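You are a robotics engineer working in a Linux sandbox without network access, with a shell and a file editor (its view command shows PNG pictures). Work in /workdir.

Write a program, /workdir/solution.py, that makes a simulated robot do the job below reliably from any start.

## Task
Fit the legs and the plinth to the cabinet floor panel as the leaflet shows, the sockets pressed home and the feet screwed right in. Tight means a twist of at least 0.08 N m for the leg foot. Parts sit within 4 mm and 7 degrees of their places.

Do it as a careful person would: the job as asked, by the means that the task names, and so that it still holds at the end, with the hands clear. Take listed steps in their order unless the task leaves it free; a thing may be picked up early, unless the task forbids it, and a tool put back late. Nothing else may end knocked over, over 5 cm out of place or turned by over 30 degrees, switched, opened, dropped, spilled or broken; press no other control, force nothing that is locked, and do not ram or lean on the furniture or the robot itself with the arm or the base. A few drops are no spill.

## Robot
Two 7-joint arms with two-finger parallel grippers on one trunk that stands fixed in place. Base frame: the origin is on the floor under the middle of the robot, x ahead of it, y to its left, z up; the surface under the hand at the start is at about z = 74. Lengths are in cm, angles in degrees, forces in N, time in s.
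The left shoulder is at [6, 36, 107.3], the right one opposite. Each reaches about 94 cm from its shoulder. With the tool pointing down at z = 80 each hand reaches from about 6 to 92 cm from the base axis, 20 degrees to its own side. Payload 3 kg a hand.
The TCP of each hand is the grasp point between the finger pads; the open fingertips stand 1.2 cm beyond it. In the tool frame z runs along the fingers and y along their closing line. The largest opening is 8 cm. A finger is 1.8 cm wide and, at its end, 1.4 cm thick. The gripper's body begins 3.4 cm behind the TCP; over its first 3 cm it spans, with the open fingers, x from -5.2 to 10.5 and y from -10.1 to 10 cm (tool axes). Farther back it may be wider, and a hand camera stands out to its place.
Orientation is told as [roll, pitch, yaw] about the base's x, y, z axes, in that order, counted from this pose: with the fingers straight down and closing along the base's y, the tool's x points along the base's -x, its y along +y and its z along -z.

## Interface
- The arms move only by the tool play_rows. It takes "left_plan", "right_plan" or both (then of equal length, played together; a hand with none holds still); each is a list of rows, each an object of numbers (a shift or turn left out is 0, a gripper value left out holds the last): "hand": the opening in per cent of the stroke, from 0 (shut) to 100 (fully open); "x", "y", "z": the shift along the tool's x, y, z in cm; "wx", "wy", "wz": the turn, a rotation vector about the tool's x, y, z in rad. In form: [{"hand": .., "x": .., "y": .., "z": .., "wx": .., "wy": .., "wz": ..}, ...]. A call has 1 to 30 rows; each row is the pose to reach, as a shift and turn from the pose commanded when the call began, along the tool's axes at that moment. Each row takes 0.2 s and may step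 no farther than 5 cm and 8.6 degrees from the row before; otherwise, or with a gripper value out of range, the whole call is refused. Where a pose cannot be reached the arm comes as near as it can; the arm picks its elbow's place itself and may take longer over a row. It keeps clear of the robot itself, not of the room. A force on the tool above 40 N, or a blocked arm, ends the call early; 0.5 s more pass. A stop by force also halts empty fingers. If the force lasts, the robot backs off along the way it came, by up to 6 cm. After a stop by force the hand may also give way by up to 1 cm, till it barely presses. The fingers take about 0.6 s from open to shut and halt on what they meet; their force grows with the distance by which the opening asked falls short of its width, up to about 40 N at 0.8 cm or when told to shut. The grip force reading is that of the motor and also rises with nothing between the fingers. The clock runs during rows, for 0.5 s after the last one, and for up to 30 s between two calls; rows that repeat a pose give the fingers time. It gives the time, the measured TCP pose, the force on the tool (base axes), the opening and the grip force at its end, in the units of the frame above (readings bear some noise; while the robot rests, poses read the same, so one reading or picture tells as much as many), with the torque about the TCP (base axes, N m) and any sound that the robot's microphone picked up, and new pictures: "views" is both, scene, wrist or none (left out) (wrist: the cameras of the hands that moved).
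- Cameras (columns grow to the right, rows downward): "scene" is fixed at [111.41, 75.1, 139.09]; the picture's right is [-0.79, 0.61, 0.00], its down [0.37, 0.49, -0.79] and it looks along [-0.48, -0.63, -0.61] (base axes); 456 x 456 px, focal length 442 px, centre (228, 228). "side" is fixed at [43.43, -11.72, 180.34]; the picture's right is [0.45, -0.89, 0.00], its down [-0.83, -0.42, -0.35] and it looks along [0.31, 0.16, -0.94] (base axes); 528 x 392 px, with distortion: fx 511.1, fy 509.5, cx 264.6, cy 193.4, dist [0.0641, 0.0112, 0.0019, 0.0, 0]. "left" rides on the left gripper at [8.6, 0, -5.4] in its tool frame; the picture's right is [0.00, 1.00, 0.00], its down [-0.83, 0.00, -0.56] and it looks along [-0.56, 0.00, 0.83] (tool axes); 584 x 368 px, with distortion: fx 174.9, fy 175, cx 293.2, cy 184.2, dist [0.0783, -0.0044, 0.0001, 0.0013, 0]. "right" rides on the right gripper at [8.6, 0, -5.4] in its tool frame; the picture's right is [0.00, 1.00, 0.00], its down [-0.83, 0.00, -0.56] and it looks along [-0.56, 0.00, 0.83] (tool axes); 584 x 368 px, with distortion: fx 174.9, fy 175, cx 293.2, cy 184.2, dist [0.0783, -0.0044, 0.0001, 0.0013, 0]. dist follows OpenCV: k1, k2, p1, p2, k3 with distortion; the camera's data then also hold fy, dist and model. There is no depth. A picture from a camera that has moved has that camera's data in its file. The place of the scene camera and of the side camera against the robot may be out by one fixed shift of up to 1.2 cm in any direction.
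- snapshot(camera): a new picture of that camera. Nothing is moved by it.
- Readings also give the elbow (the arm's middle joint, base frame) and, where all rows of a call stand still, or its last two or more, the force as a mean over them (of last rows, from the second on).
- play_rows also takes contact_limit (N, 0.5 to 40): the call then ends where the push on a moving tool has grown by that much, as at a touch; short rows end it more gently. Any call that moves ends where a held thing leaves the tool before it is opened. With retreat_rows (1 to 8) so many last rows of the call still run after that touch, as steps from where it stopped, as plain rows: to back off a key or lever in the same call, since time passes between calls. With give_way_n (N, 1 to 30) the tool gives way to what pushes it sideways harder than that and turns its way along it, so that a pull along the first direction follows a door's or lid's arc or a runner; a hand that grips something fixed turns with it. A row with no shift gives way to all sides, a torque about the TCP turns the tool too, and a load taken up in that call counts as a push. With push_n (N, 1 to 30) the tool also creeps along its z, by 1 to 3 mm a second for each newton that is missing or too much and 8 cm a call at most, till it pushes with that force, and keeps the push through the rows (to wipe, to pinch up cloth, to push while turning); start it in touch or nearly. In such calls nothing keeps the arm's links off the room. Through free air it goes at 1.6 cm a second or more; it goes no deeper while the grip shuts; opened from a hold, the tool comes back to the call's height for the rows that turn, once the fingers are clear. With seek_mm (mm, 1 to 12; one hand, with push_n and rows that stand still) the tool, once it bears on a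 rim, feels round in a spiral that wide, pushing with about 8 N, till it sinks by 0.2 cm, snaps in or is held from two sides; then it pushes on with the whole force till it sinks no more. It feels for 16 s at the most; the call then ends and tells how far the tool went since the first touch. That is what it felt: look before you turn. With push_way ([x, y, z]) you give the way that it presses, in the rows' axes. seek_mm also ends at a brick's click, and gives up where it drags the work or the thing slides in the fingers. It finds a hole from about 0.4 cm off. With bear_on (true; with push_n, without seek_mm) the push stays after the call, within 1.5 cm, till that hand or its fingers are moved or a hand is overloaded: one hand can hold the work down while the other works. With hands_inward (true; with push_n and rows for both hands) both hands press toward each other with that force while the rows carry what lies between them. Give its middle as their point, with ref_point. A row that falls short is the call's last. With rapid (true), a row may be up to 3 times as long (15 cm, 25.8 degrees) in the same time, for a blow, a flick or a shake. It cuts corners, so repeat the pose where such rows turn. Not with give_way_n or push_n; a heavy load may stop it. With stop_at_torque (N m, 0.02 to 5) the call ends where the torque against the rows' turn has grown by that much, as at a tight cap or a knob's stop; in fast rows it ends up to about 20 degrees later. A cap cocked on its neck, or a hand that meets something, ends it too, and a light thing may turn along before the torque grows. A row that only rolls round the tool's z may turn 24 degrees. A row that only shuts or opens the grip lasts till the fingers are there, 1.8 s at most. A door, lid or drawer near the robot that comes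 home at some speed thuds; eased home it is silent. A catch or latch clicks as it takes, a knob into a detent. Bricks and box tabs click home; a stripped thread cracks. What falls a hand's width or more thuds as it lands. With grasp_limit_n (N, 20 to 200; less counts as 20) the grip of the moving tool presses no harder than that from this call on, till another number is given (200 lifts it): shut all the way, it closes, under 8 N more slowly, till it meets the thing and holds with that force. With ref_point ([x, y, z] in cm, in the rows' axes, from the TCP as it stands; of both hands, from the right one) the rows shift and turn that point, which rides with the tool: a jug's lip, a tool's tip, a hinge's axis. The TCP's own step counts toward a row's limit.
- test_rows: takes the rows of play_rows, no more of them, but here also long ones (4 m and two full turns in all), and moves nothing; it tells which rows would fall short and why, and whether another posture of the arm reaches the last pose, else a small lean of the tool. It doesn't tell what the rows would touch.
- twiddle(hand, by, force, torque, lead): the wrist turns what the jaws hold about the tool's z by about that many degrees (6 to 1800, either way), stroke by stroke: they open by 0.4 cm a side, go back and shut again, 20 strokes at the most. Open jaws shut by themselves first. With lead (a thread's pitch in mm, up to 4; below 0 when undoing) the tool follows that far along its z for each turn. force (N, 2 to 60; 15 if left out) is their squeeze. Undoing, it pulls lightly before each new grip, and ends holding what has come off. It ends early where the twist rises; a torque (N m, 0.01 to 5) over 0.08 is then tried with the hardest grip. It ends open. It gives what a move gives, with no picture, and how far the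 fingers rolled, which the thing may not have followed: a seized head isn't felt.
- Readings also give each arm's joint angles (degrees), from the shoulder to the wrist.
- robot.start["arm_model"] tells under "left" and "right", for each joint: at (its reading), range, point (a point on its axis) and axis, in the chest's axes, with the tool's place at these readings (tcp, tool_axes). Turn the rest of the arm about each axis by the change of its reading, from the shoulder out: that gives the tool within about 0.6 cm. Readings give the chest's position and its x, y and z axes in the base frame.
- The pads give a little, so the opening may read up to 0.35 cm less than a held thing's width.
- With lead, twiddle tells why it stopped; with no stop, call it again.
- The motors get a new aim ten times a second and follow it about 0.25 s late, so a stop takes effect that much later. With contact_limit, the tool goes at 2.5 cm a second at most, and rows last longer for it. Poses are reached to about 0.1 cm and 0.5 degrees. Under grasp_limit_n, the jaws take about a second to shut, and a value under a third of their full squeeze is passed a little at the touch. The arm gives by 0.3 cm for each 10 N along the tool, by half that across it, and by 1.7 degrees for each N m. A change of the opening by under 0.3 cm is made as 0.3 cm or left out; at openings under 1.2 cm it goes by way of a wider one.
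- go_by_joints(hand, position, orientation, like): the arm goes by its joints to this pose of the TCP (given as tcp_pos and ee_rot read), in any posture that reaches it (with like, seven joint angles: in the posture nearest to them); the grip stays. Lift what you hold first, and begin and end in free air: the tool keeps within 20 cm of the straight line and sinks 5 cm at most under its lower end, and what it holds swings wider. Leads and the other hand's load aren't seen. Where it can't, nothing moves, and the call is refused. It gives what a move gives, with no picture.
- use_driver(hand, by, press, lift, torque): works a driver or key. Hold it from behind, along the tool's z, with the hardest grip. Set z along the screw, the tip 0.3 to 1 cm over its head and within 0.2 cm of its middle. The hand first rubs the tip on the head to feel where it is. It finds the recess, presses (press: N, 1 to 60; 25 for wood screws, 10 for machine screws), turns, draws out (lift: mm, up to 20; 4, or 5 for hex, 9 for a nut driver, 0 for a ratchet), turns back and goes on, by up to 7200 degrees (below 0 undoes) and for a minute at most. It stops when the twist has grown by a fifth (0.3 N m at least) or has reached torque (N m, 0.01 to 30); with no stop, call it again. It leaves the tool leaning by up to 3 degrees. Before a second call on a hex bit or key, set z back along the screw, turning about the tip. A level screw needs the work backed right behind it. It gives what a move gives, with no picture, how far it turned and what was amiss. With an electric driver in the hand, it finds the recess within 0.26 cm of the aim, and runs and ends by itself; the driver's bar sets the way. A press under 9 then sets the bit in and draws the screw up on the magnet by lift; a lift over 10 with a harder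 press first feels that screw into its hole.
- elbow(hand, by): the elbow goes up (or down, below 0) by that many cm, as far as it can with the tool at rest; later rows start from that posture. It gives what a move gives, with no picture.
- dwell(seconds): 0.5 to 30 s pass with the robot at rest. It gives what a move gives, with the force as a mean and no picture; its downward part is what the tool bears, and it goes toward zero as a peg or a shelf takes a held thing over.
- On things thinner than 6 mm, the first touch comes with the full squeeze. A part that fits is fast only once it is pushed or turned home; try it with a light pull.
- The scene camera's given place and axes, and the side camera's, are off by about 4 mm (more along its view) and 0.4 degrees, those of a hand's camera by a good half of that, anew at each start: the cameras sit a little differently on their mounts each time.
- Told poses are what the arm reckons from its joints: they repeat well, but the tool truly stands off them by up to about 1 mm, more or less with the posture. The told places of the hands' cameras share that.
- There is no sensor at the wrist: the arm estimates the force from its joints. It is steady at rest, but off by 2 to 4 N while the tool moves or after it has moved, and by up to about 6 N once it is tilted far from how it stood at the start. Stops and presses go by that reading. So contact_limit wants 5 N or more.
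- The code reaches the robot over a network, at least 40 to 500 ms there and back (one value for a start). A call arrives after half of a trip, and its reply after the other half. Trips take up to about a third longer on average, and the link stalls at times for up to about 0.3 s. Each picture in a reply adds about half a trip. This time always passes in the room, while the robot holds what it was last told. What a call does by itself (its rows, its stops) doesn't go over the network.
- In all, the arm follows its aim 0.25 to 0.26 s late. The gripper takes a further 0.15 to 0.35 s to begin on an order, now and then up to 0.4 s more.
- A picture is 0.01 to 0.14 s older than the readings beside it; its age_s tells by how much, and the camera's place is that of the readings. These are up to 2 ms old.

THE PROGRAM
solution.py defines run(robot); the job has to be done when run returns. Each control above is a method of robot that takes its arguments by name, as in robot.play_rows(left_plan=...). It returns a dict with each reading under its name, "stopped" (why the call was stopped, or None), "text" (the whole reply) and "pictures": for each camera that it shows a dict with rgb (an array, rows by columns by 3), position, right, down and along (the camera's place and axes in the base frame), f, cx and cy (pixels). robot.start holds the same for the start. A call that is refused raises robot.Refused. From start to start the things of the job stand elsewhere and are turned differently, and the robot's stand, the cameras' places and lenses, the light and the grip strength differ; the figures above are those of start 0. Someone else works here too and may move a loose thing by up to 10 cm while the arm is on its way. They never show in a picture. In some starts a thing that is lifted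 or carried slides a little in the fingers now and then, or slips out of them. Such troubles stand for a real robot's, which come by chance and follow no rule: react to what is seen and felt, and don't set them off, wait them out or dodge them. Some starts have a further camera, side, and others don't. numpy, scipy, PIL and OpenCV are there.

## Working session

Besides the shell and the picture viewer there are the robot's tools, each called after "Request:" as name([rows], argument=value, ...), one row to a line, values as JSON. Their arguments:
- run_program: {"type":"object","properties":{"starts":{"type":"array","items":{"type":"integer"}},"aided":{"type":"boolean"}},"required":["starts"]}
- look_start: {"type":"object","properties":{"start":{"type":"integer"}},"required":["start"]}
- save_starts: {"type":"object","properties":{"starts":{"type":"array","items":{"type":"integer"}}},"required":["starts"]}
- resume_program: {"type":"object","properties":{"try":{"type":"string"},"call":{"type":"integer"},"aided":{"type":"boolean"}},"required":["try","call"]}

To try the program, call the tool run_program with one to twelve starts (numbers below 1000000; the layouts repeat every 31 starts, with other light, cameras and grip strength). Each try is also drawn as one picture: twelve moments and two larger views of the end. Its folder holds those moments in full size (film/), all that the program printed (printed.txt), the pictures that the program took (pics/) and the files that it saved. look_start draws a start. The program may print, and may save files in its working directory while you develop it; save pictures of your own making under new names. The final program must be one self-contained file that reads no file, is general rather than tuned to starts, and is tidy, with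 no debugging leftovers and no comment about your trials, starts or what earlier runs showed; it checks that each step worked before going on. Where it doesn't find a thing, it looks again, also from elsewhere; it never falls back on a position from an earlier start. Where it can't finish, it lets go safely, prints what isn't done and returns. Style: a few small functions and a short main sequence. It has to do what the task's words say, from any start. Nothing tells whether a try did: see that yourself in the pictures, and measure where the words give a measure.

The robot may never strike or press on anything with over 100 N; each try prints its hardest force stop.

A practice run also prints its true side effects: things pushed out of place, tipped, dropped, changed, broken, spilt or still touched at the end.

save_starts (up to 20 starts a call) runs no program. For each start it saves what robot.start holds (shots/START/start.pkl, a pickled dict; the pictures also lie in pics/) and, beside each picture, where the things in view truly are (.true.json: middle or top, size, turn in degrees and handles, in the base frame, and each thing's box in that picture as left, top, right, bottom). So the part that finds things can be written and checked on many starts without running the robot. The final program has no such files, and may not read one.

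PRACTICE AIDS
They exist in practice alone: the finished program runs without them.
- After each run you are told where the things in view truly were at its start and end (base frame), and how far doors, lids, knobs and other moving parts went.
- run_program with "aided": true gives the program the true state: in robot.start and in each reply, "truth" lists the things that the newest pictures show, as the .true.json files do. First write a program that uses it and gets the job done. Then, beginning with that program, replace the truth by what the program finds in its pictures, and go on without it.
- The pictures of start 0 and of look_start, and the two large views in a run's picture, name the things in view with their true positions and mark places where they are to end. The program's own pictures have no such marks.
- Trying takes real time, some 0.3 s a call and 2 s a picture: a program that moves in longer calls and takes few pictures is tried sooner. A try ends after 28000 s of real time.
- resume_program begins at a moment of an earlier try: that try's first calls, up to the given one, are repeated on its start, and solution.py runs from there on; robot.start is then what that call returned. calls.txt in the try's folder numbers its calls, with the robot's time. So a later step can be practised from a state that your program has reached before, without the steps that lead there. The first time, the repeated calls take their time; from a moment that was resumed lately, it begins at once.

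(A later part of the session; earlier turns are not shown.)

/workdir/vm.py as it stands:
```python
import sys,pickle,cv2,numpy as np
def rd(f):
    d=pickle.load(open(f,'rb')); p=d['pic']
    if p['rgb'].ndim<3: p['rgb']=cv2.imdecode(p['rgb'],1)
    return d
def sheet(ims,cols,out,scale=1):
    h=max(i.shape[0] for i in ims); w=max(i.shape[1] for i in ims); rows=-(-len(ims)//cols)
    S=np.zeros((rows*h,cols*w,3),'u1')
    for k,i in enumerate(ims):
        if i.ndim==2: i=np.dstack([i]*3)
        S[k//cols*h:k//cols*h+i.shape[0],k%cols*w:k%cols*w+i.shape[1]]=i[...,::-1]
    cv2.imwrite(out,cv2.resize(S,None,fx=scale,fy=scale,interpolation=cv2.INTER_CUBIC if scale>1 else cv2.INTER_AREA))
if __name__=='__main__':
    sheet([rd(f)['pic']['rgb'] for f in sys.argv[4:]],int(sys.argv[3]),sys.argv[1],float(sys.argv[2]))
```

```bash
cd /workdir; cat src/f_steps.py
```

```text
# ---------------------------------------------------------------- taking and carrying

def approach(bench, arm, part, grasp, grip=None):
    """Bring the open hand over a part, looking at it on the way down, and go down to the grasp."""
    long = part.kind == 'plinth'  # only a picture from higher up shows both its ends
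    height = max(20 if long else HOVER, SAFE_LEVEL + 2 - (bench.where(part) @ grasp)[2, 3])
    arm.widths = grip or KINDS[part.kind].grip
    bench.make_way(arm)
    views = [bench.look_across(arm, part.pose @ grasp)] if (part.kind, part.leg) == ('tube', None) else []
    bench.travel(arm, arm.leant(raised(bench.where(part) @ grasp, height)), width=arm.widths[1] + ROOM)
    for _ in range(4):
        view = arm.look()
        if bench.sight(part, view, views) < 0.5 and height < HOVER + 2:
            break
        views, height = views + [view] * long, HOVER
        arm.must_go(raised(bench.where(part) @ grasp, HOVER), step=1.2)
    goal = bench.where(part) @ grasp
    arm.must_go(shifted(goal, 4 * unit(UP - goal[2, 1] * goal[:3, 1])), step=1.2)  # square to the closing line
    if arm.lower(goal) > 0.6:
        raise Upset(f'the hand met something on its way down to a {part.kind}')


def pick(bench, arm, part, grasp, grip=None):
    part.handled = True
    approach(bench, arm, part, grasp, grip)
    arm.grip(0)
    if not arm.holds():
        raise Upset(f'the jaws did not close on a {part.kind} as they should')
    part.pose, part.leg, part.done = bench.where(part), None, False
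    miss = place(inv(arm.pose), (part.pose @ grasp)[:3, 3]) * (1, 0, 1)
    arm.load, arm.held = part, shifted(inv(grasp), miss)
    arm.must_go(raised(arm.pose, 3.2), step=0.8)


def check_plinth(arm, view):
    """See that the plinth has not slid down or tipped in the jaws; the camera looks along its top."""
    sags = 14.5 - place(inv(arm.pose @ arm.held), plinth_top(view))[:, 2]
    arm.held = arm.held @ frame(-np.clip(sags.mean(), -0.5, 3) * UP)
    if sags.max() > 0.9:
        raise Upset('the plinth has slid in the jaws')


def check_load(bench, arm, view):
    """Measure how the part sits in the jaws, where it may have slid down or aside."""
    kind, before = arm.load.kind, arm.pose @ arm.held
    others = bench.things() + arm.fingers()

    def best(shape, starts, freedom, pivot, reaches=(0.4, 0.3, 0.2, 0.2)):
        def measure(at, reach):
            return [edges(view, shape, at, reach, others + [(kind, at)] * (shape != kind), rows=330)]
        return max((fit(measure, start, freedom, pivot, reaches, fewest=12) for start in starts),
                   key=lambda found: found[1] - 0.1 * norm((before - found[0])[:3, 3]))
    jaws = frame(arm.pose[:3, 3], heading(arm.pose @ frame(yaw=90)) - 90)
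    play, slides = (0.06, 0.1, 0.15, 0.1, 0.7, 0.2), np.arange(0, 2.5, 0.3)
    pose, quality = best(kind, [raised(before, -slid) for slid in slides[::2]], play, jaws)
    if quality < 0.75 and kind == 'socket':  # held by the corners of its boss, it may have twisted
        other = best(kind, [pose @ frame(yaw=turn) for turn in range(-30, 31, 6)], (*play[:5], 5), jaws)
        pose, quality = other if other[1] > quality + 0.08 else (pose, quality)
    if quality < 0.7 and kind != 'tube':
        starts = [shifted(before, aside * jaws[:3, 0] - slid * UP) for aside in np.arange(-1, 1.1, 0.25) for slid in slides]
        other = best(kind, starts, (0.12, *play[1:]), jaws, (0.2, 0.15, 0.1, 0.1))
        pose, quality = other if other[1] > quality + 0.2 * (kind != 'clip') else (pose, quality)
    if kind == 'tube':
        pose = raised(pose, (before - pose)[2, 3])
        starts = [raised(pose, -slid) @ frame(yaw=turn) for slid in slides[::2] for turn in range(0, 60, 12)]
        end = best('spigot', starts, (0.1, 0.1, 0.3, 0, 0, 8), None)[0]
        pose = raised(pose, (end - pose)[2, 3]) @ frame(yaw=heading(end) - heading(pose))
    if quality > 0.5:
        arm.held = inv(arm.pose) @ pose
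    return quality


def line_up(bench, arm, leg):
    """Carry the load over its leg and sight both. Gives the hand's pose with the load at height 0."""
    kind = arm.load.kind
    low = KINDS[kind].entry + KINDS[kind].hover
    height = max(low, SAFE_LEVEL + 1 - PANEL_TOP) if kind in ('tube', 'plinth') else low

    def origin():
        turn = seat_rater(bench, arm, kind, leg)(inv(arm.held))[1]
        return bench.panel @ seat(kind, leg, 0) @ frame(yaw=turn) @ inv(arm.held)
    refound = False
    for _ in range(5):
        before, hover = bench.panel, raised(origin(), height)
        if kind == 'tube':  # so that the spigot does not show against the dark socket
            hover = shifted(hover, hover[:3, 0] * (-4, -4, 0))
        bench.travel(arm, arm.leant(hover))
        view, hiding = arm.look(), [(kind, arm.pose @ arm.held)]
        if not arm.holds():
            raise Upset(f'a {kind} has slipped out of the jaws')
        if kind == 'plinth':
            check_plinth(arm, view)
        elif height == low:
            check_load(bench, arm, view)
        if bench.follow_panel([view], hiding) < 0.5 and not refound:
            bench.refind_panel(arm)
            refound = True
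        elif height == low and norm(bench.panel - before) < 1:
            return shifted(origin(), bench.tube_top_offset(view, leg, hiding) * (kind in ('clip', 'foot')))
        height = low
    raise Upset(f'a {kind} could not be lined up with its place')


def let_go(arm):
    """Open the jaws and draw the hand straight up."""
    arm.ease()
    arm.grip(min(arm.width + 1.4, 8))
    arm.load = None
    arm.go(arm.leant(raised(arm.pose, 5)), step=1.2)


def put_back(bench, arm):
    """Set the load down where it was taken; a tube goes on a free spot, and the plinth beside its stand."""
    part = arm.load
    if part.kind == 'tube':
        cost, pose = landing(part, inv(arm.held), set_down_spots(bench, part), rater(bench, arm, arm.width, HOVER, []))
        part.pose = pose if cost < np.inf else part.pose
    spot = part.pose @ frame((-6 * (part.kind == 'plinth'), 0, 0)) @ inv(arm.held)
    bench.travel(arm, arm.leant(raised(spot, 6)))
    arm.lower(raised(spot, TABLE - TRAY_TOP))
    let_go(arm)


def slide_panel(bench, by):
    """Slide the panel along the table by one of its legs, unless the shift is small; true if it was done."""
    tops = [bench.fitted('foot', leg) or bench.fitted('tube', leg) or bench.fitted('socket', leg) for leg in (2, 3, 0, 1)]
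    handle = next((top for top in tops if top and top.done), None)
    if norm(by) < 1.4 or not handle:
        return False
    arm, grasp = upright_grasp(bench, handle, [grasp for grasp, _ in grasps(handle.kind) if lean(grasp) < 1])
    approach(bench, arm, handle, grasp)
    arm.grip(0)
    arm.go(shifted(arm.pose, by), step=0.4)
    bench.panel = shifted(bench.panel, by)
    let_go(arm)
    bench.refind_panel(arm)
    return True


def take_tube_away(bench, part):
    """Lift a bare tube off its leg if only that keeps the hands from a fallen part; true if it was done."""
    for leg in range(4):
        tube, bare = bench.fitted('tube', leg), not bench.fitted('clip', leg) and not bench.fitted('foot', leg)
        if tube and bare and turning_move(bench, part, tube):
            arm, grasp = upright_grasp(bench, tube, [grasp for grasp, _ in grasps('tube')])
            pick(bench, arm, tube, grasp)
            put_back(bench, arm)
            return True
    return False


def turn_over(bench, kind):
    """Make room round a part that no hand can fit as it lies, or set it down more upright on a free spot."""
    for part in sorted(bench.loose(kind), key=lambda part: part.pose[2, 2]):
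        if slide_panel(bench, room_needed(bench, part)):
            return
        move = turning_move(bench, part) or take_tube_away(bench, part) and turning_move(bench, part)
        if move:
            arm, grasp, grip, pose = move
            pick(bench, arm, part, grasp, grip)
            part.pose = pose
            put_back(bench, arm)
            return
    raise Upset(f'no {kind} was found that a hand can bring to its place')


# ---------------------------------------------------------------- fitting

def sink(arm, origin, height):
    """Go straight down till the load is at a height or bears; gives the height reached."""
    arm.lower(raised(arm.pose, height - arm.over(origin)))
    return arm.over(origin)


def feel_way(arm, origin):
    """Feel round for the opening with the load on its rim; gives the height reached."""
    arm.press(8, seek_mm=6)
    return arm.over(origin)


def seat_socket(arm, origin):
    """Press till the pegs snap in. Once they are in the holes, the socket must not be lifted."""
    if sink(arm, origin, 0.7) > 1.8:
        return False
    arm.sounds = ''
    for _ in range(4):
        arm.press(30, give_way_n=3)
        entered = arm.over(origin) < 0.6
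        if entered and 'snap' not in arm.sounds:
            arm.go(raised(arm.pose, -0.3), raised(arm.pose, -0.3))
        arm.ease()
        if 'snap' in arm.sounds:
            return True
        if entered:
            arm.grip(arm.width + 1)
            arm.go(raised(arm.pose, 0.2))
            arm.grip(0)
        else:
            feel_way(arm, origin)
    if arm.over(origin) < 0.8:
        let_go(arm)
        raise Stuck('a socket does not snap home')
    return False


def seat_tube(arm, origin):
    """Lower the tube; while it bears on the socket, turn it to and fro till the spigot drops in."""
    def turned(angle):
        return nudged(arm.pose, np.radians([0, 0, 0, 0, 0, angle]), (arm.pose @ arm.held)[:3, 3])
    for sweep in (9, -18, 40, -40, -22):
        if sink(arm, origin, 0.2) < 1.4:
            break
        angles = np.linspace(0, sweep, int(abs(sweep) / 1.5) + 1)
        arm.press(6, [turned(angle) for angle in angles], stop_at_torque=0.15)
        if arm.reply['stopped']:
            arm.go(turned(-2 * np.sign(sweep)))
    arm.press(12)
    return arm.over(origin) < 1.2


def seat_clip(arm, origin):
    """Take the ring down the tube as far as the hand can follow; it slides the rest by itself.

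    Once the ring is over the tube it must not be lifted, or it may take the tube along.
    """
    if sink(arm, origin, 10.5) > 11.4:
        feel_way(arm, origin)
        arm.ease()
    if arm.over(origin) > 11.6:
        return False
    if sink(arm, origin, KINDS['clip'].release) > 9:
        arm.press(10, [arm.pose] * 5, give_way_n=3)
    return True


def seat_foot(arm, origin):
    """Stand the stud in the mouth of the thread."""
    return sink(arm, origin, 11.1) < 11.7 or feel_way(arm, origin) < 11.7


def seat_plinth(arm, origin):
    """Slide the channels down over the clips' tabs till the plinth stands on the panel.

    What is met above the channels' mouths is not felt round on, for that would turn the clips.
    """
    if 0.7 < sink(arm, origin, -0.7) < 2.7:
        feel_way(arm, origin)
        sink(arm, origin, -0.7)
    return arm.over(origin) < 0.7


SEATERS = {'socket': seat_socket, 'tube': seat_tube, 'clip': seat_clip, 'foot': seat_foot, 'plinth': seat_plinth}


def put_on(bench, arm, leg):
    """Fit the load to a leg, let go and see that it sits there."""
    part, spec = arm.load, KINDS[arm.load.kind]
    for _ in range(3):
        origin = line_up(bench, arm, leg)
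        arm.must_go(arm.leant(raised(origin, spec.entry + 3)), step=1.2)
        arm.lower(raised(origin, spec.entry + 0.6))
        if SEATERS[part.kind](arm, origin):
            part.leg, part.pose = leg, seat(part.kind, leg, spec.release if part.kind == 'foot' else spec.home)
            let_go(arm)
            if not bench.inspect(arm, part):
                raise Upset(f'a {part.kind} does not sit in its place')
            part.handled, part.done = False, part.kind not in FINISHERS
            return
        arm.ease()
        arm.must_go(arm.leant(raised(origin, spec.entry + 3)), step=0.8)
    raise Upset(f'a {part.kind} did not go into its place')


def fit_parts(bench, kind):
    while bench.vacant(kind):
        slide_panel(bench, pull_needed(bench))
        move = next_move(bench, kind)
        if move.cost == np.inf:
            turn_over(bench, kind)
            raise Upset(f'a {kind} lay badly')
        pick(bench, move.arm, move.part, move.grasp)
        put_on(bench, move.arm, move.leg)


def square_clip(bench, clip):
    """Push a clip's tab round with the fingertips till it points to the green edge."""
    for _ in range(10):
        turn = bench.clip_turn(clip)
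        clip.done = abs(turn) < 5
        if clip.done:
            return
        if move := poking_move(bench, clip, -np.clip(turn, -25, 25)):
            arm, (start, *arc) = move
            bench.make_way(arm)
            bench.travel(arm, arm.leant(raised(start, 3)), width=0)
            if arm.lower(start) > 0.3:
                raise Upset('the hand met something on its way down to a clip')
            arm.must_go(*arc, step=0.3)
            arm.must_go(*arc[::-1], start, arm.leant(raised(start, 3)), step=1.2)
        elif not slide_panel(bench, free_shift(bench, (-2.5, 0, 0))):
            return


def screw_in(bench, foot):
    """Turn a foot in till it is tight, and see that it has gone right down."""
    slide_panel(bench, pull_needed(bench))
    arm, grasp = upright_grasp(bench, foot, [tool(2.9 * UP, yaw) for yaw in range(0, 360, 15)])
    approach(bench, arm, foot, grasp)
    tight = any(arm.screw() for _ in range(6))
    let_go(arm)
    if not tight:
        raise Upset('a foot does not come tight')
    before, foot.pose = foot.pose, seat('foot', foot.leg, KINDS['foot'].home)
    foot.done = bench.inspect(arm, foot)
    if not foot.done:
        foot.pose = before
        raise Upset('a foot is tight but not right down')


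def centre_plinth(bench, plinth):
    """Shift the plinth along, its clips swinging with it, till its ends are flush with the panel's sides."""
    arm, grasp = upright_grasp(bench, plinth, [grasp for grasp, _ in grasps('plinth')])
    for _ in range(5):
        offset = bench.plinth_offset(arm, plinth)
        plinth.done = abs(offset) < 0.16
        if plinth.done:
            return
        approach(bench, arm, plinth, grasp)
        arm.grip(0)
        arm.go(shifted(arm.pose, -offset * bench.panel[:3, 1]), step=0.1)
        let_go(arm)
    raise Stuck('the plinth does not come to the middle')


FINISHERS = {'clip': square_clip, 'foot': screw_in, 'plinth': centre_plinth}


# ---------------------------------------------------------------- the job

PATIENCE = 8  # how often one stage of the work may go wrong


def assemble(bench):
    """Go through the leaflet, from wherever the work stands."""
    bench.take_stock()
    for kind, spec in KINDS.items():
        fit_parts(bench, kind)
        for part in (bench.fitted(kind, leg) for leg in spec.legs):
            if kind in FINISHERS and not part.done:
                FINISHERS[kind](bench, part)


def clear_hands(bench):
    """Set down what a hand still holds, and park both hands."""
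    for arm in sorted(bench.arms, key=lambda arm: -norm(arm.pose - arm.rest)):
        with contextlib.suppress(Upset, arm.robot.Refused):
            if arm.load and arm.holds():
                arm.ease()
                put_back(bench, arm)
        with contextlib.suppress(Upset, arm.robot.Refused):
            if arm.load or arm.pose[2, 3] < SAFE_LEVEL + 2:
                let_go(arm)
            bench.park(arm)


def run(robot):
    bench, troubles = Bench(robot), Counter()
    while max(troubles.values(), default=0) < PATIENCE:
        try:
            assemble(bench)
            break
        except Stuck as trouble:
            print(f'Stopping: {trouble}.')
            break
        except (Upset, ValueError, robot.Refused) as trouble:
            print(f'Trouble: {trouble}.')
            troubles[bench.undone()] += 1
            for arm in bench.arms:
                arm.mishaps.append(arm.goal)
        finally:
            clear_hands(bench)
    print(f'Not done: {bench.undone()}.' if bench.undone() else 'The legs and the plinth are fitted.')
```

```bash
cd /workdir; cat devlog.py; cat h70.py; cat u7.py; cat L.py; cat h11.py; cat xh.py; ls runs | tail -20
```

```text
# ---- development only: keep every picture with the truth, log the steps
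import pickle as _pickle, sys as _sys, traceback as _tb
np.set_printoptions(precision=2,suppress=True,linewidth=200)
_LOG=[]; _F=open('log.txt','w'); _T=open('truth.txt','w'); _S={'truth':[],'t':0,'n':0}
_KIND={'leg socket':'socket','leg tube':'tube','plinth clip':'clip','leg foot':'foot','plinth':'plinth','cabinet floor panel':'panel'}
_MID={'socket':(0,0,.75),'tube':(0,0,5.8),'clip':(.86,0,.7),'foot':(0,0,1.75),'plinth':(-.45,0,7.25),'panel':(0,0,-.9)}
def _log(*a): print(f"{_S['t']:.0f}s #{_S['n']}",*a,file=_F,flush=True)
def _truth(r):
    t=r.get('truth'); t=(t['things'] if isinstance(t,dict) else t)
    if t:
        _S['truth']=t; print(_S['n'],_S['t'],[(_KIND.get(x['name']),x['centre'],x['yaw'],x['tilt']) for x in t],file=_T,flush=True)
def _err(kind,pose):
    c=place(pose,np.array(_MID[kind],float)); T=[t for t in _S['truth'] if _KIND.get(t['name'])==kind]
    if not T: return ''
    t=min(T,key=lambda t:norm(t['centre']-c)); per={'socket':180,'tube':60,'foot':1e-9}.get(kind,360)
    return f"err{c-t['centre']} yaw{wrap(heading(pose)-t['yaw']-90,per):.1f} lean{lean(pose):.1f}/{t['tilt']}"
class _Spy:
    def __init__(s,r): s._r=r; s.start=r.start; s.Refused=r.Refused
    def __getattr__(s,name):
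        def call(**k):
            r=getattr(s._r,name)(**k); _S['n']+=1; _S['t']=r.get('time_s',_S['t']); _truth(r)
            extra={a:b for a,b in r.items() if 'joints allow' not in a and 'stops so' not in a and not a.startswith(('left_','right_','chest','time_s','text','pictures','stopped','truth','taken','every row'))}
            if r['stopped'] or extra or 'push_n' in k or _sys._getframe(2).f_code.co_name=='grip':
                h=k.get('hand') or ('left' if 'left_plan' in k else 'right')
                _log('   ',_sys._getframe(2).f_code.co_name.replace('<genexpr>','go'),{a:b for a,b in k.items() if a not in('left_plan','right_plan','push_way','hand')},r.get(h+'_tcp_pos'),'F',r.get(h+'_ft_force'),'w',r.get(h+'_gripper_width'),(r['stopped'] or '').replace('the force on the tool changed by as much as was asked','dF').replace('stopped in ','').replace('the force on the tool','F')[:42],str(extra)[:420] if extra else '')
            return r
        return call
def _look(self):
    r=self.robot.snapshot(camera=self.name); p=dict(r['pictures'][self.name]); v=View(p,self.camera)
    p['rgb']=cv2.imencode('.png',p['rgb'])[1]
    tag=_sys._getframe(1).f_code.co_name.strip('<>'); _LOG.append(0); b=_S.get('bench')
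    _pickle.dump(dict(tag=tag,hand=self.name,pic=p,pose=self.pose,width=self.width,truth=r.get('truth'),mount=self.camera.mount,white=self.camera.white,time=_S['t'],
        load=self.load and self.load.kind,held=self.held,panel=b.panel,parts=[(q.kind,q.pose,q.leg,q is self.load) for q in b.parts]),open(f'v{len(_LOG):03d}_{tag}.pkl','wb'))
    return v
Arm.look=_look
def _wrap(owner,name,after):
    f=getattr(owner,name) if owner else globals()[name]
    def g(*a,**k):
        try: r=f(*a,**k)
        except Upset as e:
            if not hasattr(e,'told'): e.told=1; _log('UPSET',e,' <- '.join(f.name for f in _tb.extract_tb(e.__traceback__)[::-1] if f.name!='g'))
            raise
        m=after(r,*a)
        if m: _log(name,m)
        return r
    setattr(owner,name,g) if owner else globals().__setitem__(name,g)
def _near(arm): return ' '.join(f"{_KIND.get(t['name'])}{np.array(t['centre'])}y{t['yaw']:.0f}t{t['tilt']}" for t in _S['truth'] if _KIND.get(t['name']) and norm((t['centre']-arm.pose[:3,3])[:2])<3.5)
_wrap(Bench,'__init__',lambda r,b,*a:_S.update(bench=b))
_wrap(Bench,'find_panel',lambda r,b,*a:_err('panel',b.panel))
_wrap(Bench,'refind_panel',lambda r,b,*a:_err('panel',b.panel))
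_wrap(Bench,'follow_panel',lambda r,b,*a:f'v{len(_LOG)} q{r:.2f} '+_err('panel',b.panel))
_wrap(Bench,'search',lambda r,b,*a:f'v{len(_LOG)} missing {b.missing()} '+' '.join(f'{p.kind}{middle(p.kind,p.pose).round(1)}'+(f'L{np.degrees(np.arccos(p.pose[2,2])):.0f}' if p.pose[2,2]<.996 else '') for p in b.parts if p.leg is None))
_wrap(Bench,'sight',lambda r,b,part,*a:f'v{len(_LOG)} moved {r:.2f} '+_err(part.kind,b.where(part)))
_wrap(Bench,'sits',lambda r,b,part,*a:(part.leg is not None or r<.7) and f'v{len(_LOG)} {part.kind} {part.leg} q{r:.2f} '+_err(part.kind,b.where(part)))
_wrap(Bench,'inspect',lambda r,b,arm,part:f'{r} {part.kind} {part.leg} '+_near(arm))
_wrap(None,'next_move',lambda r,b,*a:'none' if r.cost==np.inf else f'{r.part.kind} {b.where(r.part)[:3,3]} -> leg {r.leg} {r.arm.name} tilt {lean(r.grasp):.0f} cost {r.cost:.1f}')
_wrap(None,'turning_move',lambda r,b,p,*a:'none' if not r else f'{r[0].name} pick lean {lean(p.pose@r[1]):.0f} grip {r[2][1]} to {r[3][:3,3]} over {lean(r[3]):.0f} lean {lean(r[3]@r[1]):.0f}'+' WITHOUT'*len(a))
_wrap(None,'slide_panel',lambda r,b,by:r and f'{np.array(by)}')
_wrap(None,'check_load',lambda r,b,arm,*a:f'v{len(_LOG)} {arm.load.kind} q{r:.2f} w{arm.width} '+_err(arm.load.kind,arm.pose@arm.held))
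_wrap(None,'check_plinth',lambda r,arm,*a:f'v{len(_LOG)} w{arm.width} '+_err('plinth',arm.pose@arm.held))
def _toff():
    T=_S['truth']; P=[t for t in T if _KIND.get(t['name'])=='panel']; L=[t for t in T if t['name']=='plinth']; S=[t['centre'] for t in T if _KIND.get(t['name']) in('socket','tube','foot') and P and t['centre'][0]>P[0]['centre'][0]]
    if not(P and L): return ''
    w=frame(yaw=P[0]['yaw']+90)[:3,1]
    return f"true {w@(np.array(L[0]['centre'])-P[0]['centre']):.2f} by legs({len(S)}) {w@(np.array(L[0]['centre'])-np.mean(S,0)):.2f} clips {[t['yaw']-P[0]['yaw'] for t in T if _KIND.get(t['name'])=='clip']}"
_wrap(Bench,'plinth_offset',lambda r,*a:f'v{len(_LOG)} {r:.2f} '+_toff())
_wrap(Bench,'clip_turn',lambda r,b,c:f'v{len(_LOG)} leg {c.leg} {r:.1f} '+_err('clip',b.where(c)))
_wrap(None,'poking_move',lambda r,b,c,t:'none' if not r else f'{r[0].name} {t:.1f} lean {lean(r[1][0]):.0f} slack {r[0].slack(r[1][0]):.1f} roll {r[0].split(r[1][0])[5]:.0f} at {r[1][0][:3,3]}')
_wrap(None,'sink',lambda r,arm,o,*a:f'h{r:.2f} off{(arm.pose-o)[:2,3]}')
_wrap(None,'feel_way',lambda r,*a:f'h{r:.2f}')
_wrap(Bench,'travel',lambda r,b,arm,g,*a:(_S.get('joints') or g is arm.rest) and f"{arm.name} {g[:3,3]} {arm.reply[arm.name+'_joint angles']}")
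_wrap(None,'assemble',lambda r,*a:'done')
_wrap(None,'put_back',lambda r,b,arm:_near(arm))
_skip=set(); _fit_parts=fit_parts
class _End(Stuck): pass
def fit_parts(bench,kind):
    if kind in _skip: raise _End('test over')
    _fit_parts(bench,kind)
_run=run
def run(robot):
    try: _run(_Spy(robot))
    except Exception as e: _log('CRASH',repr(e),' <- '.join(f'{f.name}:{f.lineno}' for f in _tb.extract_tb(e.__traceback__)[::-1] if f.name!='g')); print('CRASH',repr(e)[:200])
    _F.close()
"""quality of a fitted clip's fit where it is there and where it is not"""
from L import *
import multiprocessing as mp,re
SW=(.1,.1,.2,.1,.1,8)
def job(x):
    run,ns,leg,there=x; ds=load(run,ns); d=ds[-1]; V=[q['view'] for q in ds]; nxt=load(run,[ns[-1]+1]); panel=nxt[0]['panel'] if nxt else d['panel']
    P=panel@seat('clip',leg,2.6); O=[(k,p if l is None else panel@p) for k,p,l,ld in d['parts'] if not(k=='clip' and l==leg) and not ld]
    C=[t for t in things(d['truth']) if KIND.get(t['name'])=='clip' and norm(t['centre']-P[:3,3])<2]
    true=wrap(C[0]['yaw']+90-heading(panel)) if C else np.nan
    p,q=best_fit(V,'clip',P,O,SW)
    return run,ns[-1],len(ns),bool(C),round(true,1),round(wrap(heading(p)-heading(panel)),1),round(float(fit_part(V,'clip',P,O,FIXED)[1]),2),round(float(q),2),round(float(norm((p-P)[:3,3])),2)
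J=[]
for f in sorted(glob.glob('runs/03[5-8]*/log.txt')):
    t=open(f).read(); run=f[5:-8]
    for m in re.finditer(r'sits v(\d+) (clip|tube) ([01])',t):
        if glob.glob(f'{f[:-8]}/v{int(m.group(1)):03d}_inspect.pkl'): J.append((run,[int(m.group(1))],int(m.group(3)),0))
    for m in re.finditer(r'clip_turn v(\d+) leg (\d)',t): n=int(m.group(1)); J.append((run,[n-1,n],int(m.group(2)),0))
with mp.Pool(2) as p: R=p.map(job,J,2)
for there in (0,1):
  for k in (1,2):
    S=[r for r in R if r[3]==there and r[2]==k]
    if S: print('there',there,'views',k,len(S),'fixed',np.percentile([r[6] for r in S],[0,10,50,90,100]),'best',np.percentile([r[7] for r in S],[0,10,50,90,100]),'yaw err',np.percentile([abs(wrap(r[5]-r[4])) for r in S],[50,90,100]))
for r in R:
    if r[3] and (abs(wrap(r[5]-r[4]))>2 or r[7]<.6) or not r[3] and r[7]>.5: print(*r)
"""overlay of true pose edges for a kind in given views: kind run:n ..."""
from L import *
ims=[];k=sys.argv[1]
for a in sys.argv[2:]:
    run,n=a.split(':'); d=load(run,[int(n)])[0]; v=d['view']
    T,t=true_near(d,k,d['pose'][:3,3])
    E=edges(v,k,T,.3,[x for x in known(d) if norm((x[1]-T)[:3,3])>1]+fingers(d),rows=330)
    ims.append(overlay(v,[E],middle(k,T),half=55,z=4)); ims.append(overlay(v,[],middle(k,T),half=55,z=4))
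sheet(ims,4,'o.png',.85)
"""load pictures logged by devlog"""
from dev import *
exec(src('a','b','c','d','e','f'))
def load(run,nums=None):
    fs=sorted(glob.glob(f'/workdir/runs/{run}/v*_*.pkl')); last={}
    out=[]
    for f in fs:
        n=int(f.split('/')[-1][1:4]); d=pickle.load(open(f,'rb')); last[d['hand']]=(d['mount'],d['white'])
        if nums is None or n in nums:
            d=rd(f); d['n']=n; out.append(d)
    cams={}
    for h,(m,w) in last.items(): cams[h]=Camera(); cams[h].mount=m; cams[h].white=w
    for d in out: d['view']=View(d['pic'],cams[d['hand']])
    return out
def known(d,without_load=True):
    return [(k,p if leg is None else d['panel']@p) for k,p,leg,isload in d['parts'] if not isload]
def fingers(d): return [('finger', d['pose'] @ frame(yaw=yaw) @ frame((0, d['width'] / 2, 0))) for yaw in (0, 180)]
def true_near(d,kind,at):
    T=[tpose(t,frame)[1:]+(t,) for t in things(d['truth']) if KIND.get(t['name'])==kind]
    return min(T,key=lambda x:norm(x[0][:3,3]-at))
"""rebuild the bench at a logged view"""
from L import *
class Fake:
    def __init__(s,st): s.start=st
def bench_at(run,n,layout,survey=range(1,18)):
    B=Bench(Fake(pickle.load(open(f'shots/{layout}/start.pkl','rb')))); d=load(run,[n])[0]
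    ds=load(run,survey); B.panel=ds[-1]['panel']; B.map_ground([x['view'] for x in ds]); B.panel=d['panel']
    for k,p,leg,l in d['parts']:
        q=Part(k,p); q.leg=leg; B.parts.append(q)
    return B,d
if __name__=='__main__':
  ims=[]
  for run,n,lay in (('024_start12',80,12),('024_start10',93,10)):
    B,d=bench_at(run,n,lay); H=B.heights(.3)
    ims.append(cv2.resize(np.clip((H-73)*25,0,255).astype('u1'),None,fx=2,fy=2,interpolation=0))
    print(run,B.panel[:3,3],[(p.leg) for p in B.parts if p.kind=='foot'])
    for leg in range(4):
        if B.fitted('foot',leg): continue
        for arm in B.arms:
            at=seat_rater(B,arm,'foot',leg); G=[(g,at(g)[0]) for g,c in grasps('foot')]
            print(' leg',leg,arm.name,'seat ok',sum(c<np.inf for g,c in G),end=' ')
            for p in B.parts:
                if p.kind=='foot' and p.leg is None:
                    r=rater(B,arm,'foot',HOVER,p); print('pick ok',sum(r(p.pose@g)<np.inf for g,c in G),'both',sum(r(p.pose@g)+c<np.inf for g,c in G),end=' ')
            print()
  sheet(ims,2,'o.png',1)


# ---- dev: twist each clip before it is let go
_rng=None
def _seat_clip(arm,origin):
    global _rng
    ok=seat_clip(arm,origin)
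    _rng=_rng or np.random.default_rng(int(abs(origin[0,3])*1000))
    if ok:
        a=_rng.choice([7,10,15,22,35])*_rng.choice([1,-1]); c=(arm.pose@arm.held)[:3,3]; _log('twist',a)
        arm.play([nudged(arm.pose,np.radians([0,0,0,0,0,t]),c) for t in np.linspace(0,a,int(abs(a)/3)+2)])
    return ok
SEATERS['clip']=_seat_clip
_skip.add('foot')
037_start418
037_start419
038_start420
038_start421
038_start422
038_start424
038_start429
038_start432
039_start420
039_start421
039_start424
039_start425
039_start427
039_start430
040_start423
040_start426
040_start428
040_start431
040_start433
040_start434
```

```bash
cd /workdir; grep -n -E "clip|UPSET" runs/040_start434/log.txt | cut -c1-200 | head -60; cat dev.py | head -60
```

```text
6:82s #45 search v17 missing 0 foot[ 65.8 -24.1  76.1] foot[ 76.4 -15.9  76.1] foot[ 67.6 -14.3  76.1] socket[66.4 32.3 77.2] plinth[72.9 49.7 83.7] tube[ 83.1 -31.5  80.2] socket[74.3 33.7 77.2] clip
141:421s #261 next_move clip [82.14 35.15 76.4 ] -> leg 1 left tilt 8 cost 0.8
146:444s #274 check_load v64 clip q0.76 w5.74 err[ 0.17 -0.06 -0.03] yaw-0.3 lean0.2/0
153:457s #282 sits v65 clip 1 q0.62 err[ 0.39  0.42 -0.01] yaw34.2 lean0.0/0
154:457s #282 inspect True clip 1 tube[77.3  2.8 82. ]y-86t0 clip[78.   2.4 79.1]y-120t0 socket[77.3  2.8 76.6]y94t0
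155:457s #282 next_move clip [80.63 44.02 76.4 ] -> leg 0 left tilt 8 cost 2.9
159:477s #293 check_load v68 clip q0.62 w5.74 err[0.01 0.01 0.02] yaw-0.7 lean0.2/0
166:490s #301 sits v69 clip 0 q0.51 err[ 0.19  0.57 -0.01] yaw35.5 lean0.0/0
167:490s #301 inspect True clip 0 tube[76.  20.4 82. ]y-86t0 clip[76.7 19.9 79.1]y-121t0 socket[76.  20.4 76.6]y-86t0
169:503s #309 clip_turn v73 leg 1 -33.7 err[ 0.2  -0.01 -0.01] yaw0.6 lean0.0/0
174:546s #328 UPSET a clip is not where it was clip_turn
184:609s #361 sits v89 clip 1 q0.36 err[ 0.01 -0.44  0.  ] yaw-24.5 lean0.0/0
190:609s #361 sits v89 clip 0 q0.35 err[0.34 0.5  0.  ] yaw35.2 lean0.0/0
194:636s #373 clip_turn v93 leg 1 -8.8 err[ 0.13 -0.03  0.  ] yaw0.5 lean0.0/0
206:689s #399 clip_turn v100 leg 1 -9.2 err[ 0.13 -0.01  0.  ] yaw0.6 lean0.0/0
218:742s #425 clip_turn v107 leg 1 -8.9 err[ 0.1  -0.03  0.  ] yaw0.0 lean0.0/0
223:787s #444 UPSET a clip is not where it was clip_turn
232:850s #477 sits v123 clip 1 q0.39 err[ 0.12 -0.16  0.  ] yaw-9.0 lean0.0/0
238:850s #477 sits v123 clip 0 q0.41 err[0.18 0.56 0.  ] yaw34.9 lean0.0/0
242:878s #489 UPSET a clip is not where it was clip_turn
252:941s #522 sits v139 clip 1 q0.38 err[ 0.13 -0.18  0.  ] yaw-9.0 lean0.0/0
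259:941s #522 sits v139 clip 0 q0.40 err[0.19 0.54 0.  ] yaw34.9 lean0.0/0
263:969s #534 clip_turn v143 leg 1 -2.2 err[ 0.11 -0.01  0.  ] yaw-2.1 lean0.0/0
265:989s #543 UPSET a clip is not where it was clip_turn
274:1053s #576 sits v159 clip 1 q0.40 err[ 0.11 -0.09  0.  ] yaw-2.4 lean0.0/0
280:1053s #576 sits v159 clip 0 q0.38 err[0.21 0.53 0.  ] yaw34.8 lean0.0/0
284:1081s #588 clip_turn v163 leg 1 -0.1 err[0.09 0.   0.  ] yaw-0.1 lean0.0/0
286:1101s #597 UPSET a clip is not where it was clip_turn
296:1163s #630 sits v179 clip 1 q0.40 err[ 0.1  -0.06  0.  ] yaw-0.2 lean0.0/0
302:1163s #630 sits v179 clip 0 q0.37 err[0.17 0.53 0.  ] yaw34.9 lean0.0/0
306:1191s #642 clip_turn v183 leg 1 0.5 err[ 0.09 -0.02  0.  ] yaw0.4 lean0.0/0
308:1211s #651 UPSET a clip is not where it was clip_turn
318:1274s #684 sits v199 clip 1 q0.38 err[ 0.13 -0.06  0.  ] yaw0.4 lean0.0/0
324:1274s #684 sits v199 clip 0 q0.42 err[0.19 0.52 0.  ] yaw35.0 lean0.0/0
328:1302s #696 clip_turn v203 leg 1 0.8 err[0.11 0.02 0.  ] yaw0.8 lean0.0/0
330:1322s #705 UPSET a clip is not where it was clip_turn
340:1387s #738 sits v219 clip 1 q0.42 err[ 0.11 -0.01  0.  ] yaw0.7 lean0.0/0
346:1387s #738 sits v219 clip 0 q0.38 err[0.18 0.56 0.  ] yaw34.9 lean0.0/0
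350:1416s #750 clip_turn v223 leg 1 0.2 err[0.1  0.01 0.  ] yaw0.2 lean0.0/0
352:1436s #759 UPSET a clip is not where it was clip_turn
362:1500s #792 sits v239 clip 1 q0.44 err[ 0.1 -0.   0. ] yaw0.1 lean0.0/0
368:1500s #792 sits v239 clip 0 q0.40 err[0.17 0.58 0.  ] yaw34.9 lean0.0/0
372:1528s #804 clip_turn v243 leg 1 -0.7 err[ 0.06 -0.01  0.  ] yaw-0.6 lean0.0/0
374:1549s #813 UPSET a clip is not where it was clip_turn
384:1611s #846 sits v259 clip 1 q0.39 err[ 0.08 -0.03  0.  ] yaw-0.7 lean0.0/0
390:1611s #846 sits v259 clip 0 q0.41 err[0.15 0.56 0.  ] yaw34.9 lean0.0/0
394:1639s #858 clip_turn v263 leg 1 0.5 err[0.1 0.  0. ] yaw0.4 lean0.0/0
396:1659s #867 UPSET a clip is not where it was clip_turn
405:1721s #900 sits v279 clip 1 q0.37 err[ 0.13 -0.    0.  ] yaw0.6 lean0.0/0
411:1721s #900 sits v279 clip 0 q0.41 err[0.16 0.57 0.  ] yaw35.1 lean0.0/0
415:1749s #912 clip_turn v283 leg 1 1.0 err[0.13 0.03 0.  ] yaw0.9 lean0.0/0
417:1769s #921 UPSET a clip is not where it was clip_turn
"""offline helpers"""
import glob,pickle,sys,time
from vm import rd,sheet
import numpy as np
np.set_printoptions(precision=2,suppress=True,linewidth=190)
def src(*names):
    return '\n\n'.join(open(f).read() for n in names for f in sorted(glob.glob(f'/workdir/src/{n}_*.py')))
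KIND={'leg socket':'socket','leg tube':'tube','plinth clip':'clip','leg foot':'foot','plinth':'plinth','cabinet floor panel':'panel'}
MID={'socket':(0,0,.75),'tube':(0,0,5.8),'clip':(.86,0,.7),'foot':(0,0,1.75),'plinth':(-.45,0,7.25),'panel':(0,0,-.9)}
def things(T): return (T['things'] if isinstance(T,dict) else T) or []
def tpose(t,frame):
    k=KIND[t['name']]; return k,frame(t['centre'],t['yaw']+90)@frame(-np.array(MID[k]))
def alltruth(ds,frame):
    out=[]
    for d in ds:
        for t in things(d['truth']):
            out=[u for u in out if np.linalg.norm(np.array(u['centre'])-t['centre'])>1]+[t]
    return [tpose(t,frame)+(t,) for t in out if t['name'] in KIND]
import cv2
def overlay(view,E,centre,half=70,z=3,gain=.6):
    u=view.project(np.array(centre,float)); x0,y0=(u-half).astype(int)
    im=(np.clip(view.rgb*gain,0,1)**.7*255).astype('u1')
    im=cv2.warpAffine(im,np.array([[z,0,-x0*z],[0,z,-y0*z]],float),(2*half*z,2*half*z),flags=cv2.INTER_CUBIC)
    for p,n,o,px,st in E:
        for a,b,s in zip(view.project(p),view.project(p+n*o[:,None]),st):
            cv2.circle(im,tuple(((a-[x0,y0])*z).round().astype(int)),1,(255,0,0),-1)
            if s>.5: cv2.circle(im,tuple(((b-[x0,y0])*z).round().astype(int)),1,(0,255,0),-1)
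    return im
```

```bash
cd /workdir; export OMP_NUM_THREADS=1; python3 u7.py clip 040_start434:74 040_start434:75 040_start434:76 040_start434:77 040_start434:164 040_start434:165 040_start434:166 040_start434:167; sed -n 165,225p runs/040_start434/log.txt | cut -c1-220
```

```text
490s #301 follow_panel v69 q0.92 err[ 0.06  0.04 -0.01] yaw0.5 lean0.0/0
490s #301 sits v69 clip 0 q0.51 err[ 0.19  0.57 -0.01] yaw35.5 lean0.0/0
490s #301 inspect True clip 0 tube[76.  20.4 82. ]y-86t0 clip[76.7 19.9 79.1]y-121t0 socket[76.  20.4 76.6]y-86t0
503s #309 follow_panel v73 q0.85 err[ 0.12  0.03 -0.01] yaw0.3 lean0.0/0
503s #309 clip_turn v73 leg 1 -33.7 err[ 0.2  -0.01 -0.01] yaw0.6 lean0.0/0
503s #309 poking_move right 25.0 lean 36 slack 4.1 roll 9 at [80.12 -1.82 79.64]
511s #311 travel left [ 56.  69. 104.] [-29.6, 10.4, -4.1, 109.8, 0.7, 59.9, -34.1]
529s #318 travel right [ 56. -53. 104.] [-7.3, -1.4, -11.3, 124.9, -0.4, 56.6, -18.5]
546s #328 follow_panel v77 q0.84 err[ 0.1   0.03 -0.01] yaw0.3 lean0.0/0
546s #328 UPSET a clip is not where it was clip_turn
549s #329     grip {} [77.53, 2.84, 92.45] F [0.4, 0.9, 2.7] w 8.0  
557s #332 travel left [ 56.  69. 104.] [-48.1, 10.9, 15.6, 109.6, -3.3, 60.0, -31.5]
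577s #342 follow_panel v81 q0.88 err[0.14 0.02 0.  ] yaw0.2 lean0.0/0
577s #342 refind_panel err[0.14 0.02 0.  ] yaw0.2 lean0.0/0
595s #352 travel left [ 56.  69. 104.] [-35.3, 10.5, 1.9, 109.7, -0.2, 59.8, -33.2]
609s #361 sits v89 socket 3 q0.82 err[ 0.1   0.04 -0.05] yaw0.2 lean0.0/0
609s #361 sits v89 plinth None q0.68 err[0.23 0.01 0.05] yaw0.1 lean0.0/0
609s #361 sits v89 tube 1 q0.80 err[ 0.16 -0.01  0.  ] yaw0.2 lean0.0/0
609s #361 sits v89 socket 2 q0.77 err[ 0.23  0.09 -0.05] yaw0.2 lean0.0/0
609s #361 sits v89 clip 1 q0.36 err[ 0.01 -0.44  0.  ] yaw-24.5 lean0.0/0
609s #361 sits v89 tube 3 q0.78 err[0.1  0.04 0.  ] yaw0.2 lean0.0/0
609s #361 sits v89 socket 1 q0.80 err[ 0.16 -0.01 -0.05] yaw0.2 lean0.0/0
609s #361 sits v89 tube 0 q0.89 err[ 0.18 -0.06  0.  ] yaw0.2 lean0.0/0
609s #361 sits v89 socket 0 q0.93 err[ 0.18 -0.06 -0.05] yaw0.2 lean0.0/0
609s #361 sits v89 tube 2 q0.67 err[ 0.23 -0.01  0.  ] yaw-0.8 lean0.0/0
609s #361 sits v89 clip 0 q0.35 err[0.34 0.5  0.  ] yaw35.2 lean0.0/0
609s #361 search v89 missing 0 foot[ 65.8 -24.1  76.1] foot[ 76.4 -15.9  76.1] foot[ 67.6 -14.3  76.1] plinth[72.9 49.7 83.7] foot[ 69.  -34.9  75.9]L55
620s #363 travel right [ 56. -53. 104.] [-24.4, -1.6, 5.6, 125.2, -0.1, 56.1, -19.0]
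636s #373 follow_panel v93 q0.82 err[0.13 0.05 0.  ] yaw0.3 lean0.0/0
636s #373 clip_turn v93 leg 1 -8.8 err[ 0.13 -0.03  0.  ] yaw0.5 lean0.0/0
636s #373 poking_move none
644s #375 travel left [ 56.  69. 104.] [-46.5, 10.8, 13.9, 109.6, -3.2, 60.2, -31.1]
650s #378 follow_panel v94 q0.91 err[0.07 0.33 0.  ] yaw0.5 lean0.0/0
650s #378 sight v94 moved 0.05 err[0.1  0.25 0.05] yaw-0.5 lean0.0/0
657s #381     grip {} [58.93, 19.33, 85.19] F [0.5, 0.8, -1.0] w 3.13  
660s #383     grip {} [56.39, 19.33, 85.19] F [0.5, 0.8, 0.8] w 4.53  
668s #388 follow_panel v96 q0.90 err[0.14 0.21 0.  ] yaw0.1 lean0.0/0
668s #388 refind_panel err[0.14 0.21 0.  ] yaw0.1 lean0.0/0
668s #388 slide_panel [-2.5  0.   0. ]
673s #389 travel right [ 56. -53. 104.] [-15.5, -1.9, -3.3, 125.6, 0.0, 56.2, -18.4]
689s #399 follow_panel v100 q0.86 err[0.18 0.07 0.  ] yaw-0.2 lean0.0/0
689s #399 clip_turn v100 leg 1 -9.2 err[ 0.13 -0.01  0.  ] yaw0.6 lean0.0/0
689s #399 poking_move none
697s #401 travel left [ 56.  69. 104.] [-52.4, 11.1, 20.1, 109.8, -4.3, 59.9, -30.5]
703s #404 follow_panel v101 q0.86 err[-0.01  0.3   0.  ] yaw-0.2 lean0.0/0
703s #404 sight v101 moved 0.12 err[ 0.02  0.28 -0.07] yaw0.8 lean0.0/0
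709s #407     grip {} [56.53, 19.32, 85.09] F [1.2, -0.7, 0.8] w 3.13  
713s #409     grip {} [54.25, 19.24, 85.2] F [0.2, 0.0, -0.2] w 4.53  
721s #414 follow_panel v103 q0.91 err[ 0.09  0.12 -0.  ] yaw0.1 lean0.0/0
721s #414 refind_panel err[ 0.09  0.12 -0.  ] yaw0.1 lean0.0/0
721s #414 slide_panel [-2.5  0.   0. ]
726s #415 travel right [ 56. -53. 104.] [-15.0, -1.8, -3.9, 125.4, 0.1, 56.6, -18.6]
742s #425 follow_panel v107 q0.87 err[ 0.16 -0.    0.  ] yaw-0.1 lean0.0/0
742s #425 clip_turn v107 leg 1 -8.9 err[ 0.1  -0.03  0.  ] yaw0.0 lean0.0/0
742s #425 poking_move right 8.9 lean 30 slack 0.9 roll 27 at [78.64  1.42 79.79]
750s #427 travel left [ 56.  69. 104.] [-59.8, 12.0, 28.1, 109.5, -6.3, 60.3, -29.4]
770s #434 travel right [ 56. -53. 104.] [-19.8, -1.5, 1.0, 125.4, 0.4, 55.9, -19.0]
787s #444 follow_panel v111 q0.90 err[ 0.16 -0.01  0.  ] yaw-0.0 lean0.0/0
787s #444 UPSET a clip is not where it was clip_turn
789s #445     grip {} [74.27, 4.22, 92.5] F [0.1, -1.2, 1.9] w 8.0  
798s #448 travel left [ 56.  69. 104.] [-59.1, 11.7, 27.4, 109.7, -6.3, 60.1, -29.0]
```

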